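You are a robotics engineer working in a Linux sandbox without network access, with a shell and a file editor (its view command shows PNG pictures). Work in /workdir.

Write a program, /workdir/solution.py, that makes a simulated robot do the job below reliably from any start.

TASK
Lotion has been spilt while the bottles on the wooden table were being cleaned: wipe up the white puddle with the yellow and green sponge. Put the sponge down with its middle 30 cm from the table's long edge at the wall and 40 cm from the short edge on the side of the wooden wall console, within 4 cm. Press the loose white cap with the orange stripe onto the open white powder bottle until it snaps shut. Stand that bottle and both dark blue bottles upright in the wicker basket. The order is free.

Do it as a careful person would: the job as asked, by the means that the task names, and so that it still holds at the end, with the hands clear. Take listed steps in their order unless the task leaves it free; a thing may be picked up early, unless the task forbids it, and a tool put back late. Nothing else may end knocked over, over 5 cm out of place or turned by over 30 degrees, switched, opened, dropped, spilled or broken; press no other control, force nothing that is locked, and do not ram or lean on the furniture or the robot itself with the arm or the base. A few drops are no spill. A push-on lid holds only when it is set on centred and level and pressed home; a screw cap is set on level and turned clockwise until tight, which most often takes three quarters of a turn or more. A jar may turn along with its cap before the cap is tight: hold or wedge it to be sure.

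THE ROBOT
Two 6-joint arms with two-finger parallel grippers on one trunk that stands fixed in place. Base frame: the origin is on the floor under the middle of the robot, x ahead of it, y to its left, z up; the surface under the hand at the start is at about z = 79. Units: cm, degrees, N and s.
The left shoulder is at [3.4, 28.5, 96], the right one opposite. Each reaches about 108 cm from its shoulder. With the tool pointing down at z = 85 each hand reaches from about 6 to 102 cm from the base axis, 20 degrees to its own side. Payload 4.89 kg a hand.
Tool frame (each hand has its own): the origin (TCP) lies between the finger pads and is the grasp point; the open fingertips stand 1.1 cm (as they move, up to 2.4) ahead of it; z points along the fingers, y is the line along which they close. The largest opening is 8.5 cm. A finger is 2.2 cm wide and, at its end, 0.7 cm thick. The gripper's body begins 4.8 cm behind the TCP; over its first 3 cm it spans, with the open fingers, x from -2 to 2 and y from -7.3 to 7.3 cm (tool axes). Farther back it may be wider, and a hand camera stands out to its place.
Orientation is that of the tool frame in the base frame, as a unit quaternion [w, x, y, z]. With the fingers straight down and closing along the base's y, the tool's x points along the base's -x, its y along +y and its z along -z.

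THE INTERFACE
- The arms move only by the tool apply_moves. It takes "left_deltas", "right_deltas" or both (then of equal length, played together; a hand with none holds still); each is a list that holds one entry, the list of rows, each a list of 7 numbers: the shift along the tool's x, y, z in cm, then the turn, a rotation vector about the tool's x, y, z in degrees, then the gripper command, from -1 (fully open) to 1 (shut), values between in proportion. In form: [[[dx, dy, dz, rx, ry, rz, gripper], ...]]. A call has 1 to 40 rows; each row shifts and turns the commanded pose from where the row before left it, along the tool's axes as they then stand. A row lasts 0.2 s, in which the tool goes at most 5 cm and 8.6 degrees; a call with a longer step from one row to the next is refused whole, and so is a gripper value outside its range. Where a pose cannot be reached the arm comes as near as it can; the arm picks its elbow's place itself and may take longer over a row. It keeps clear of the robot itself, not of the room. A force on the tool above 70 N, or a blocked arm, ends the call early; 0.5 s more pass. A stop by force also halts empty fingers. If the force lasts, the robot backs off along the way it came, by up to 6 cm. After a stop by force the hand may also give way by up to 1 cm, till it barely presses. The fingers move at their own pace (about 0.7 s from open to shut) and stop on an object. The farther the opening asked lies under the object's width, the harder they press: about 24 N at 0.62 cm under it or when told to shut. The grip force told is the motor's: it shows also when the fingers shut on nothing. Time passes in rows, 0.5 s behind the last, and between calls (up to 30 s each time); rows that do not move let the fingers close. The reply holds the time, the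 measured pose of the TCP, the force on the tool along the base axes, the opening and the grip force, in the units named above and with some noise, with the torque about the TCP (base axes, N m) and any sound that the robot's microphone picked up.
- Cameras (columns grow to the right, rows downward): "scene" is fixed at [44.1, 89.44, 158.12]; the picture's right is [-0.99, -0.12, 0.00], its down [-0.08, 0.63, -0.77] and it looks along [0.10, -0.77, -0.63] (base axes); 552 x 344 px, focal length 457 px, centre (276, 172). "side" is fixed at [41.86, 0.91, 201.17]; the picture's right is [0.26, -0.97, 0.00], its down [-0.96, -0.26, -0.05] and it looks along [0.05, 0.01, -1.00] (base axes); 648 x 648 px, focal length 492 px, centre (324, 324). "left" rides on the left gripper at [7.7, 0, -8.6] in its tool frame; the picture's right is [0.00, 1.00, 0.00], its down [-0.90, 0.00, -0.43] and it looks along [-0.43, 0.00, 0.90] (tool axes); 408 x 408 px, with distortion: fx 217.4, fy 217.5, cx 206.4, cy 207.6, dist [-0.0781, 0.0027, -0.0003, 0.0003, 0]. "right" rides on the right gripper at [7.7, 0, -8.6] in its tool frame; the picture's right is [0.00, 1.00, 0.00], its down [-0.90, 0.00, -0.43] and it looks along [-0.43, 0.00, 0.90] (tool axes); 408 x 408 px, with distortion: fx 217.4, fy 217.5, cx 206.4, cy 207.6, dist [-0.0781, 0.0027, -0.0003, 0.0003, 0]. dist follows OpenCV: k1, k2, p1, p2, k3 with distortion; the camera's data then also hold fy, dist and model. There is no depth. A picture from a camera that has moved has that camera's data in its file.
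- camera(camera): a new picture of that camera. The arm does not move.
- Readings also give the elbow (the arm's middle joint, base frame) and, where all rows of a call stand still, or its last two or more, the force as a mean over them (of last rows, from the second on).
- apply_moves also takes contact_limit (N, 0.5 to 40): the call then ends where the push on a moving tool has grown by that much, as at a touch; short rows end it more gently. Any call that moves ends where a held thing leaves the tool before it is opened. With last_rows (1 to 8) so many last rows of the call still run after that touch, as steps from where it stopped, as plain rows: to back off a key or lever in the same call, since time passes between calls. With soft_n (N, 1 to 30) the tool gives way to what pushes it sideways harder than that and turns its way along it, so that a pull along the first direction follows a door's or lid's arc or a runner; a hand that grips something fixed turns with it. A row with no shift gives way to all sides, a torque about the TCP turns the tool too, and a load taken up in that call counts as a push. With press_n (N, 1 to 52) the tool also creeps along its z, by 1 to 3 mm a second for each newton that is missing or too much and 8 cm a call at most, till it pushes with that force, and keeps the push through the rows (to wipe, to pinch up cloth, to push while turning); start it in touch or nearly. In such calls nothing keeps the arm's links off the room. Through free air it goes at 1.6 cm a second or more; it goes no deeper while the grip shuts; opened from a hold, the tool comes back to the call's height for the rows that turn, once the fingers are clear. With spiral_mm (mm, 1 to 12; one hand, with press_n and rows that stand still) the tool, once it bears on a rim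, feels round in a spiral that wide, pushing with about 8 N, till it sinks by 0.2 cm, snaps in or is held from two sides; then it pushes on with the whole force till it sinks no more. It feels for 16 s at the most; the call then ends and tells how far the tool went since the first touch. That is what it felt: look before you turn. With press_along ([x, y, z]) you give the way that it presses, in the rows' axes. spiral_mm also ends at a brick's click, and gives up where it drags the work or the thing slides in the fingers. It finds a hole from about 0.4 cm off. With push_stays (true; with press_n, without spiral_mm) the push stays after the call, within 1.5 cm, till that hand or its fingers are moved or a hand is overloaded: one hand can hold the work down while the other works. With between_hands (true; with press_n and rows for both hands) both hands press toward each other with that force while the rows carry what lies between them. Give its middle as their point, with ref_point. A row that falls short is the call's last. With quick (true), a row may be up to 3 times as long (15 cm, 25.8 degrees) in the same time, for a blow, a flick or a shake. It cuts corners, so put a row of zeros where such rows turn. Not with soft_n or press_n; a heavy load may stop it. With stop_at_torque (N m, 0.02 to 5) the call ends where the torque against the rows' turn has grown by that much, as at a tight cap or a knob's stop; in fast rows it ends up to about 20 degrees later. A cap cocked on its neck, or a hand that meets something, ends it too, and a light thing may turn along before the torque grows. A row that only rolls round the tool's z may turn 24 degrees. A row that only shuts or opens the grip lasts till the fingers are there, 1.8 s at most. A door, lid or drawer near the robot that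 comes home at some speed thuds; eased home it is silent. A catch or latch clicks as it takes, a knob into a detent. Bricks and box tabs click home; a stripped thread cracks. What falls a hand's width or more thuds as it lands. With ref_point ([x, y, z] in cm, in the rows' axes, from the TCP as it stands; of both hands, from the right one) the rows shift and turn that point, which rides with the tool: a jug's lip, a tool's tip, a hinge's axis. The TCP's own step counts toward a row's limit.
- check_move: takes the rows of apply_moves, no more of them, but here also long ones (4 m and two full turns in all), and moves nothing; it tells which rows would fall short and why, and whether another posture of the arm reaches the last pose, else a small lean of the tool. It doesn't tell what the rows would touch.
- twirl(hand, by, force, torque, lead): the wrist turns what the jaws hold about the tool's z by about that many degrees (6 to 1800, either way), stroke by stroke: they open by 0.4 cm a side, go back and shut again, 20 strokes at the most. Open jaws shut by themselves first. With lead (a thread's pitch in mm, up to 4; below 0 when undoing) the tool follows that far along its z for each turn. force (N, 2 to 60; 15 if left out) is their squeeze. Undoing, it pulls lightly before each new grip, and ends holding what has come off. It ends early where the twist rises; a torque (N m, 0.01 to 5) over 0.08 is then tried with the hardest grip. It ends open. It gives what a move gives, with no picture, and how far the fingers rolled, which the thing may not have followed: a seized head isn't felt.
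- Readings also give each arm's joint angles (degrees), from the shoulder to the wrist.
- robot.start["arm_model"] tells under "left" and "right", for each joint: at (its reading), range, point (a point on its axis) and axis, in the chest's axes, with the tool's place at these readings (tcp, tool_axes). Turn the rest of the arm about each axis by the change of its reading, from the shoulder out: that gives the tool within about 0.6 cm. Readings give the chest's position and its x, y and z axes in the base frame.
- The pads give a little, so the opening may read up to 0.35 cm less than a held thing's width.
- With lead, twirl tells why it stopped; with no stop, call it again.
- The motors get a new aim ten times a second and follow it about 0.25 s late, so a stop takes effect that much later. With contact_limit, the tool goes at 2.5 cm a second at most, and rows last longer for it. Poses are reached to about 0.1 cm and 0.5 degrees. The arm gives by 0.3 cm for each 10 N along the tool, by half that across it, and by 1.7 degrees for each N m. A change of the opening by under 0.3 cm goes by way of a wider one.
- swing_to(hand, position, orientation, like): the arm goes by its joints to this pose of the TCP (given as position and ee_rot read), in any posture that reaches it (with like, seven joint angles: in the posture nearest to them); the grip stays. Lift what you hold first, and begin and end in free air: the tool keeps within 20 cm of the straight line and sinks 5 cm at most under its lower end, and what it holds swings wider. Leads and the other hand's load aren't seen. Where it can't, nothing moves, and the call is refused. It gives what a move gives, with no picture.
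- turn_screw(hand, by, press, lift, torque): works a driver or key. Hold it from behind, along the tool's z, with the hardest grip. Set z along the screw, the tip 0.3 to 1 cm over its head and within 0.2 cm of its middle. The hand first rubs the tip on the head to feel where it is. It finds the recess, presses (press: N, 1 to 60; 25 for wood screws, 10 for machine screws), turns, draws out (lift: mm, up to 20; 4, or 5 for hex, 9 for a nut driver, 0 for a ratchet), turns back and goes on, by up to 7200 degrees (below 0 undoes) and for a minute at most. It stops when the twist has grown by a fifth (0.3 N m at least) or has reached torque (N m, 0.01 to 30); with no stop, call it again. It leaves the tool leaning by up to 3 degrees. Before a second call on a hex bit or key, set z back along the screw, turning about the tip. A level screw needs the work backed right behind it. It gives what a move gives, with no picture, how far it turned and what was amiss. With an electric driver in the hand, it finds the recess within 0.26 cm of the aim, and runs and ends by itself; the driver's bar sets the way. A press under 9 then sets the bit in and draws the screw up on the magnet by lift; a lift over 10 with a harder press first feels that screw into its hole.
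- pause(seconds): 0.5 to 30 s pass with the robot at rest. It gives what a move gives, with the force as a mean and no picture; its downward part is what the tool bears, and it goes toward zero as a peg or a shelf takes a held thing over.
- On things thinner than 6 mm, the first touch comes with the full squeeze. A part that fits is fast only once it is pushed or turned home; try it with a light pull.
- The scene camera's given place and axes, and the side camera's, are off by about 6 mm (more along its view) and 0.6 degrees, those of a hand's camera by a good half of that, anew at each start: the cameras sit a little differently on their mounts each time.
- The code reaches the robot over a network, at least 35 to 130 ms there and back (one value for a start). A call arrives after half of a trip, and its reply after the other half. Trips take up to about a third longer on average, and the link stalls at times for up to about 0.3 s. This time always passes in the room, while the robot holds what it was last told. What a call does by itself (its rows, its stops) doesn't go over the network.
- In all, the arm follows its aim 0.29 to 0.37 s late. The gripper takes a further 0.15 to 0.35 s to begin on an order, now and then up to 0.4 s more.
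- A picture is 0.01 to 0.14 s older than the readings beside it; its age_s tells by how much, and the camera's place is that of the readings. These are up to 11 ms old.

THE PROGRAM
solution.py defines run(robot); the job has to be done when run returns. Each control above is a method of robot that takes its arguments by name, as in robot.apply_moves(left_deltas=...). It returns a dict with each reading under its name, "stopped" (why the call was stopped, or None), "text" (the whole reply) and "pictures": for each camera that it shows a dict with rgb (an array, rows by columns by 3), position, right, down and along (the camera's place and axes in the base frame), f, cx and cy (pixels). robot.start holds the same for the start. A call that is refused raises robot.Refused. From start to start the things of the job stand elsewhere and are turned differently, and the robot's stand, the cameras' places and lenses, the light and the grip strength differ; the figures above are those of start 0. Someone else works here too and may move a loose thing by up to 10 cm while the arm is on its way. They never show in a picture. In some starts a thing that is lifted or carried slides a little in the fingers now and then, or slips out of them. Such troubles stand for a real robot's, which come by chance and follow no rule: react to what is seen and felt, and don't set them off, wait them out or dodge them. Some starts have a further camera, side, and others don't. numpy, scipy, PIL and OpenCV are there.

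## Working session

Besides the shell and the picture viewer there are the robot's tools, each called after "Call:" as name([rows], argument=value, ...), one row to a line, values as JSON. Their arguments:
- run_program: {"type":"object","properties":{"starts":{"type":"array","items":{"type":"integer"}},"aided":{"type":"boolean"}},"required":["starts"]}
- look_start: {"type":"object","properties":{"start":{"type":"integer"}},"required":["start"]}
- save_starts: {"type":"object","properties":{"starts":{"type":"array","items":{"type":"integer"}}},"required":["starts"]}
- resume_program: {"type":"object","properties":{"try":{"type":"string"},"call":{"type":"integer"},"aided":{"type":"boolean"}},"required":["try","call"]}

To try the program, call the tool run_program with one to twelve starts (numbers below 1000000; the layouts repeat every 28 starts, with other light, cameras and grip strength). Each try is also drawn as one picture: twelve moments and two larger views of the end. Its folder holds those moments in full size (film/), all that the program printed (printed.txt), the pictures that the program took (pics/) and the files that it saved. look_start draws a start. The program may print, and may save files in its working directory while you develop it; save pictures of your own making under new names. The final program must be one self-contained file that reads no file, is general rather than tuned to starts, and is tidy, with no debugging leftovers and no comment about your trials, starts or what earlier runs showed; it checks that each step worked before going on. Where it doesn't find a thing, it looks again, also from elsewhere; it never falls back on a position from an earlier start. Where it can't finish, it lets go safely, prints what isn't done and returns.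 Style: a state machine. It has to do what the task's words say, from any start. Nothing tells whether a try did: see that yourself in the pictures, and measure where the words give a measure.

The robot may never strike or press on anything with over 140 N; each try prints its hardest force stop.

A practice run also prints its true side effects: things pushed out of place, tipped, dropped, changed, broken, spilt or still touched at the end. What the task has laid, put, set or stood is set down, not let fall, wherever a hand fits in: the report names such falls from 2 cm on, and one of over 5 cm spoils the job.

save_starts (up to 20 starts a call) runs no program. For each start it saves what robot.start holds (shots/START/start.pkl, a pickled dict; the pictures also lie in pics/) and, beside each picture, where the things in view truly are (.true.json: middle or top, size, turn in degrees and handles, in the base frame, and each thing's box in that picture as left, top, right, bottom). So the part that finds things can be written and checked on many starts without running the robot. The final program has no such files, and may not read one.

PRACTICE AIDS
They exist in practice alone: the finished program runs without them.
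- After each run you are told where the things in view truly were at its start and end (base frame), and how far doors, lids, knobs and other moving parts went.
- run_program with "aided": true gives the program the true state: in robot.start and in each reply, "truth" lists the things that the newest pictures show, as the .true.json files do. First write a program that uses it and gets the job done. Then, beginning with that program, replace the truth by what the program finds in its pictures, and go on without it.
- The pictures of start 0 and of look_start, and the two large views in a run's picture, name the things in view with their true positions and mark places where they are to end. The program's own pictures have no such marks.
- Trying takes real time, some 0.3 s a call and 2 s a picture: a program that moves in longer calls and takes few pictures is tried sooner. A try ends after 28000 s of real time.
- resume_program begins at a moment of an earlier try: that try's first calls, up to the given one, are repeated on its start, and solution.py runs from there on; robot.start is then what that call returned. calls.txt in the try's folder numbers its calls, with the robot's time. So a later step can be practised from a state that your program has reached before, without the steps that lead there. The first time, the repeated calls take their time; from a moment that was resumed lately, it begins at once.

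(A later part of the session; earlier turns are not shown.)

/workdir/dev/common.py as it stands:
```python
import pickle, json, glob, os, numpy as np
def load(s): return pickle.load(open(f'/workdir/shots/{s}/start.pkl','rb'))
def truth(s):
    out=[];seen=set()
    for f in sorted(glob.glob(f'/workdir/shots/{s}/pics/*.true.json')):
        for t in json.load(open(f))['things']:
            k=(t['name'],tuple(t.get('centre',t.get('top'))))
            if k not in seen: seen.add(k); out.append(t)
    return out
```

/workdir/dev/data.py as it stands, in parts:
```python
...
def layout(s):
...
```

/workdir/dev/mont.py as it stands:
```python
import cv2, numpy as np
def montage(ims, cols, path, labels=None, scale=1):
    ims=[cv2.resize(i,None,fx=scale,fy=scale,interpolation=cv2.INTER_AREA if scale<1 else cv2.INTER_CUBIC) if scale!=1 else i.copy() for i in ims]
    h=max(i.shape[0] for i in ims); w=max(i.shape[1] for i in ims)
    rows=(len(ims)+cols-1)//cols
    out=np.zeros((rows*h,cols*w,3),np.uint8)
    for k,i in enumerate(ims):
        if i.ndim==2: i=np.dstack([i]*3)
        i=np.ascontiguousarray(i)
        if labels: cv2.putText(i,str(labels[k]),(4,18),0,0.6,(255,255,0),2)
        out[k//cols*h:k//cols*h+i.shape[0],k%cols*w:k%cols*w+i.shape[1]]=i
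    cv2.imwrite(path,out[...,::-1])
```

```bash
cd /workdir/dev; md5sum ../solution.py ../runs/035_start543/solution.py; python ends.py 035; python - <<'E'
import glob,json,numpy as np
from data import layout
end={532:(74.3,-24.9),533:(79.4,-24.9),534:(69.7,-24.6),535:(69.9,-19.8),536:(74.4,-24.6),537:(74.2,-19.8),538:(74.8,-24.7),539:(69.4,-24.7),540:(70,-19.9),541:(74.3,-19.9),542:(74.6,-24.7),543:(74.2,-24.6)}
for d in sorted(glob.glob('/workdir/runs/03[25]_*')):
    s=int(d.split('start')[-1]); F=sorted(glob.glob(d+'/pics/*.json'))[4:]
    N=[(int(f.split('/')[-1][:3]),f.split('_')[-1][:-5],json.load(open(f))['position']) for f in F]
    takes=[]
    for a,b,c,e in zip(N,N[1:],N[2:],N[3:]):
        if a[1]=='scene' and b[1]=='side' and c[1]==e[1] and 6<np.linalg.norm(np.subtract(c[2],e[2]))<8.6 and e[2][2]<c[2][2]: takes.append((e[0],np.round(e[2]).astype(int).tolist()))
    tab=layout(s%28)[1]; off='%.1f'%np.hypot(end[s][0]-tab[0]-10,end[s][1]-tab[1]+35) if s in end else ''
    print(s,'sponge off',off,'grips',len(takes),takes if len(takes)!=5 else '')
E
```

```text
6d9a4233fb95364d59c3d2d184806de0  ../solution.py
6d9a4233fb95364d59c3d2d184806de0  ../runs/035_start543/solution.py
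516 sponge off  grips 5 
517 sponge off  grips 5 
518 sponge off  grips 5 
519 sponge off  grips 5 
520 sponge off  grips 5 
521 sponge off  grips 6 [(46, [69, -4, 100]), (77, [72, 15, 91]), (110, [87, -3, 97]), (128, [87, -3, 97]), (157, [88, 14, 101]), (185, [38, -18, 91])]
522 sponge off  grips 5 
523 sponge off  grips 5 
524 sponge off  grips 5 
525 sponge off  grips 5 
526 sponge off  grips 6 [(45, [73, 26, 95]), (76, [72, 19, 91]), (108, [74, 16, 106]), (173, [82, -35, 103]), (201, [69, 27, 105]), (229, [39, -15, 90])]
527 sponge off  grips 5 
532 sponge off 0.7 grips 5 
533 sponge off 0.6 grips 5 
534 sponge off 0.5 grips 5 
535 sponge off 0.2 grips 5 
536 sponge off 0.7 grips 6 [(48, [89, -11, 95]), (80, [72, 17, 89]), (110, [81, -29, 103]), (138, [90, 6, 98]), (154, [91, 6, 98]), (182, [35, -22, 90])]
537 sponge off 0.8 grips 5 
538 sponge off 0.4 grips 5 
539 sponge off 0.7 grips 5 
540 sponge off 0.1 grips 5 
541 sponge off 0.7 grips 5 
542 sponge off 0.5 grips 5 
543 sponge off 0.9 grips 5 
```

View /workdir/dev/m1.png

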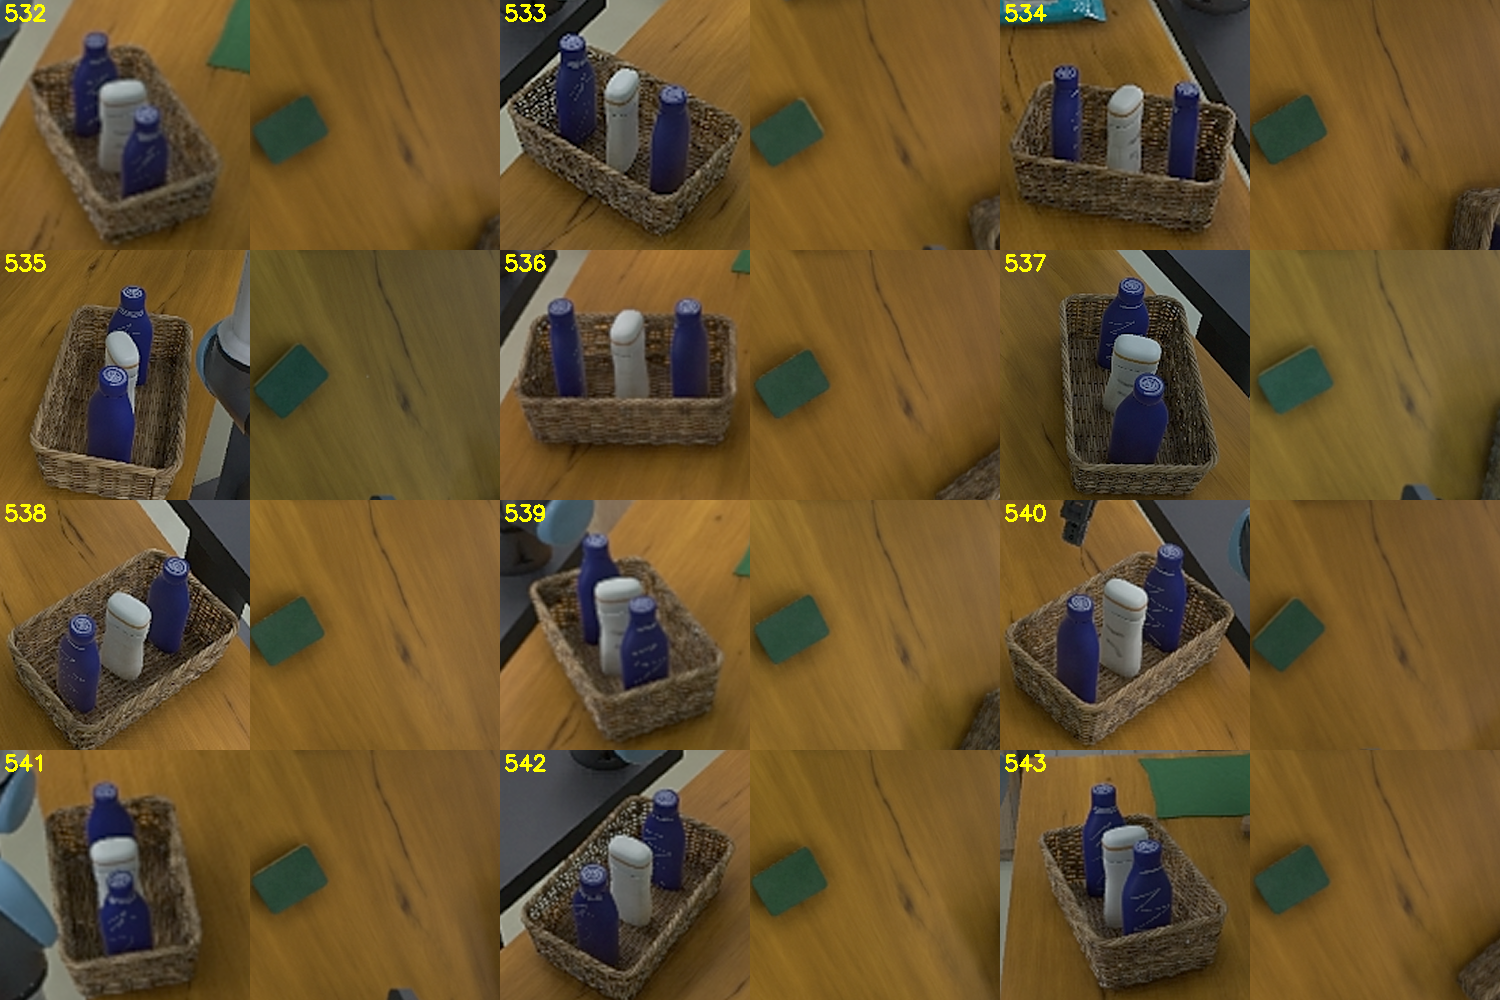

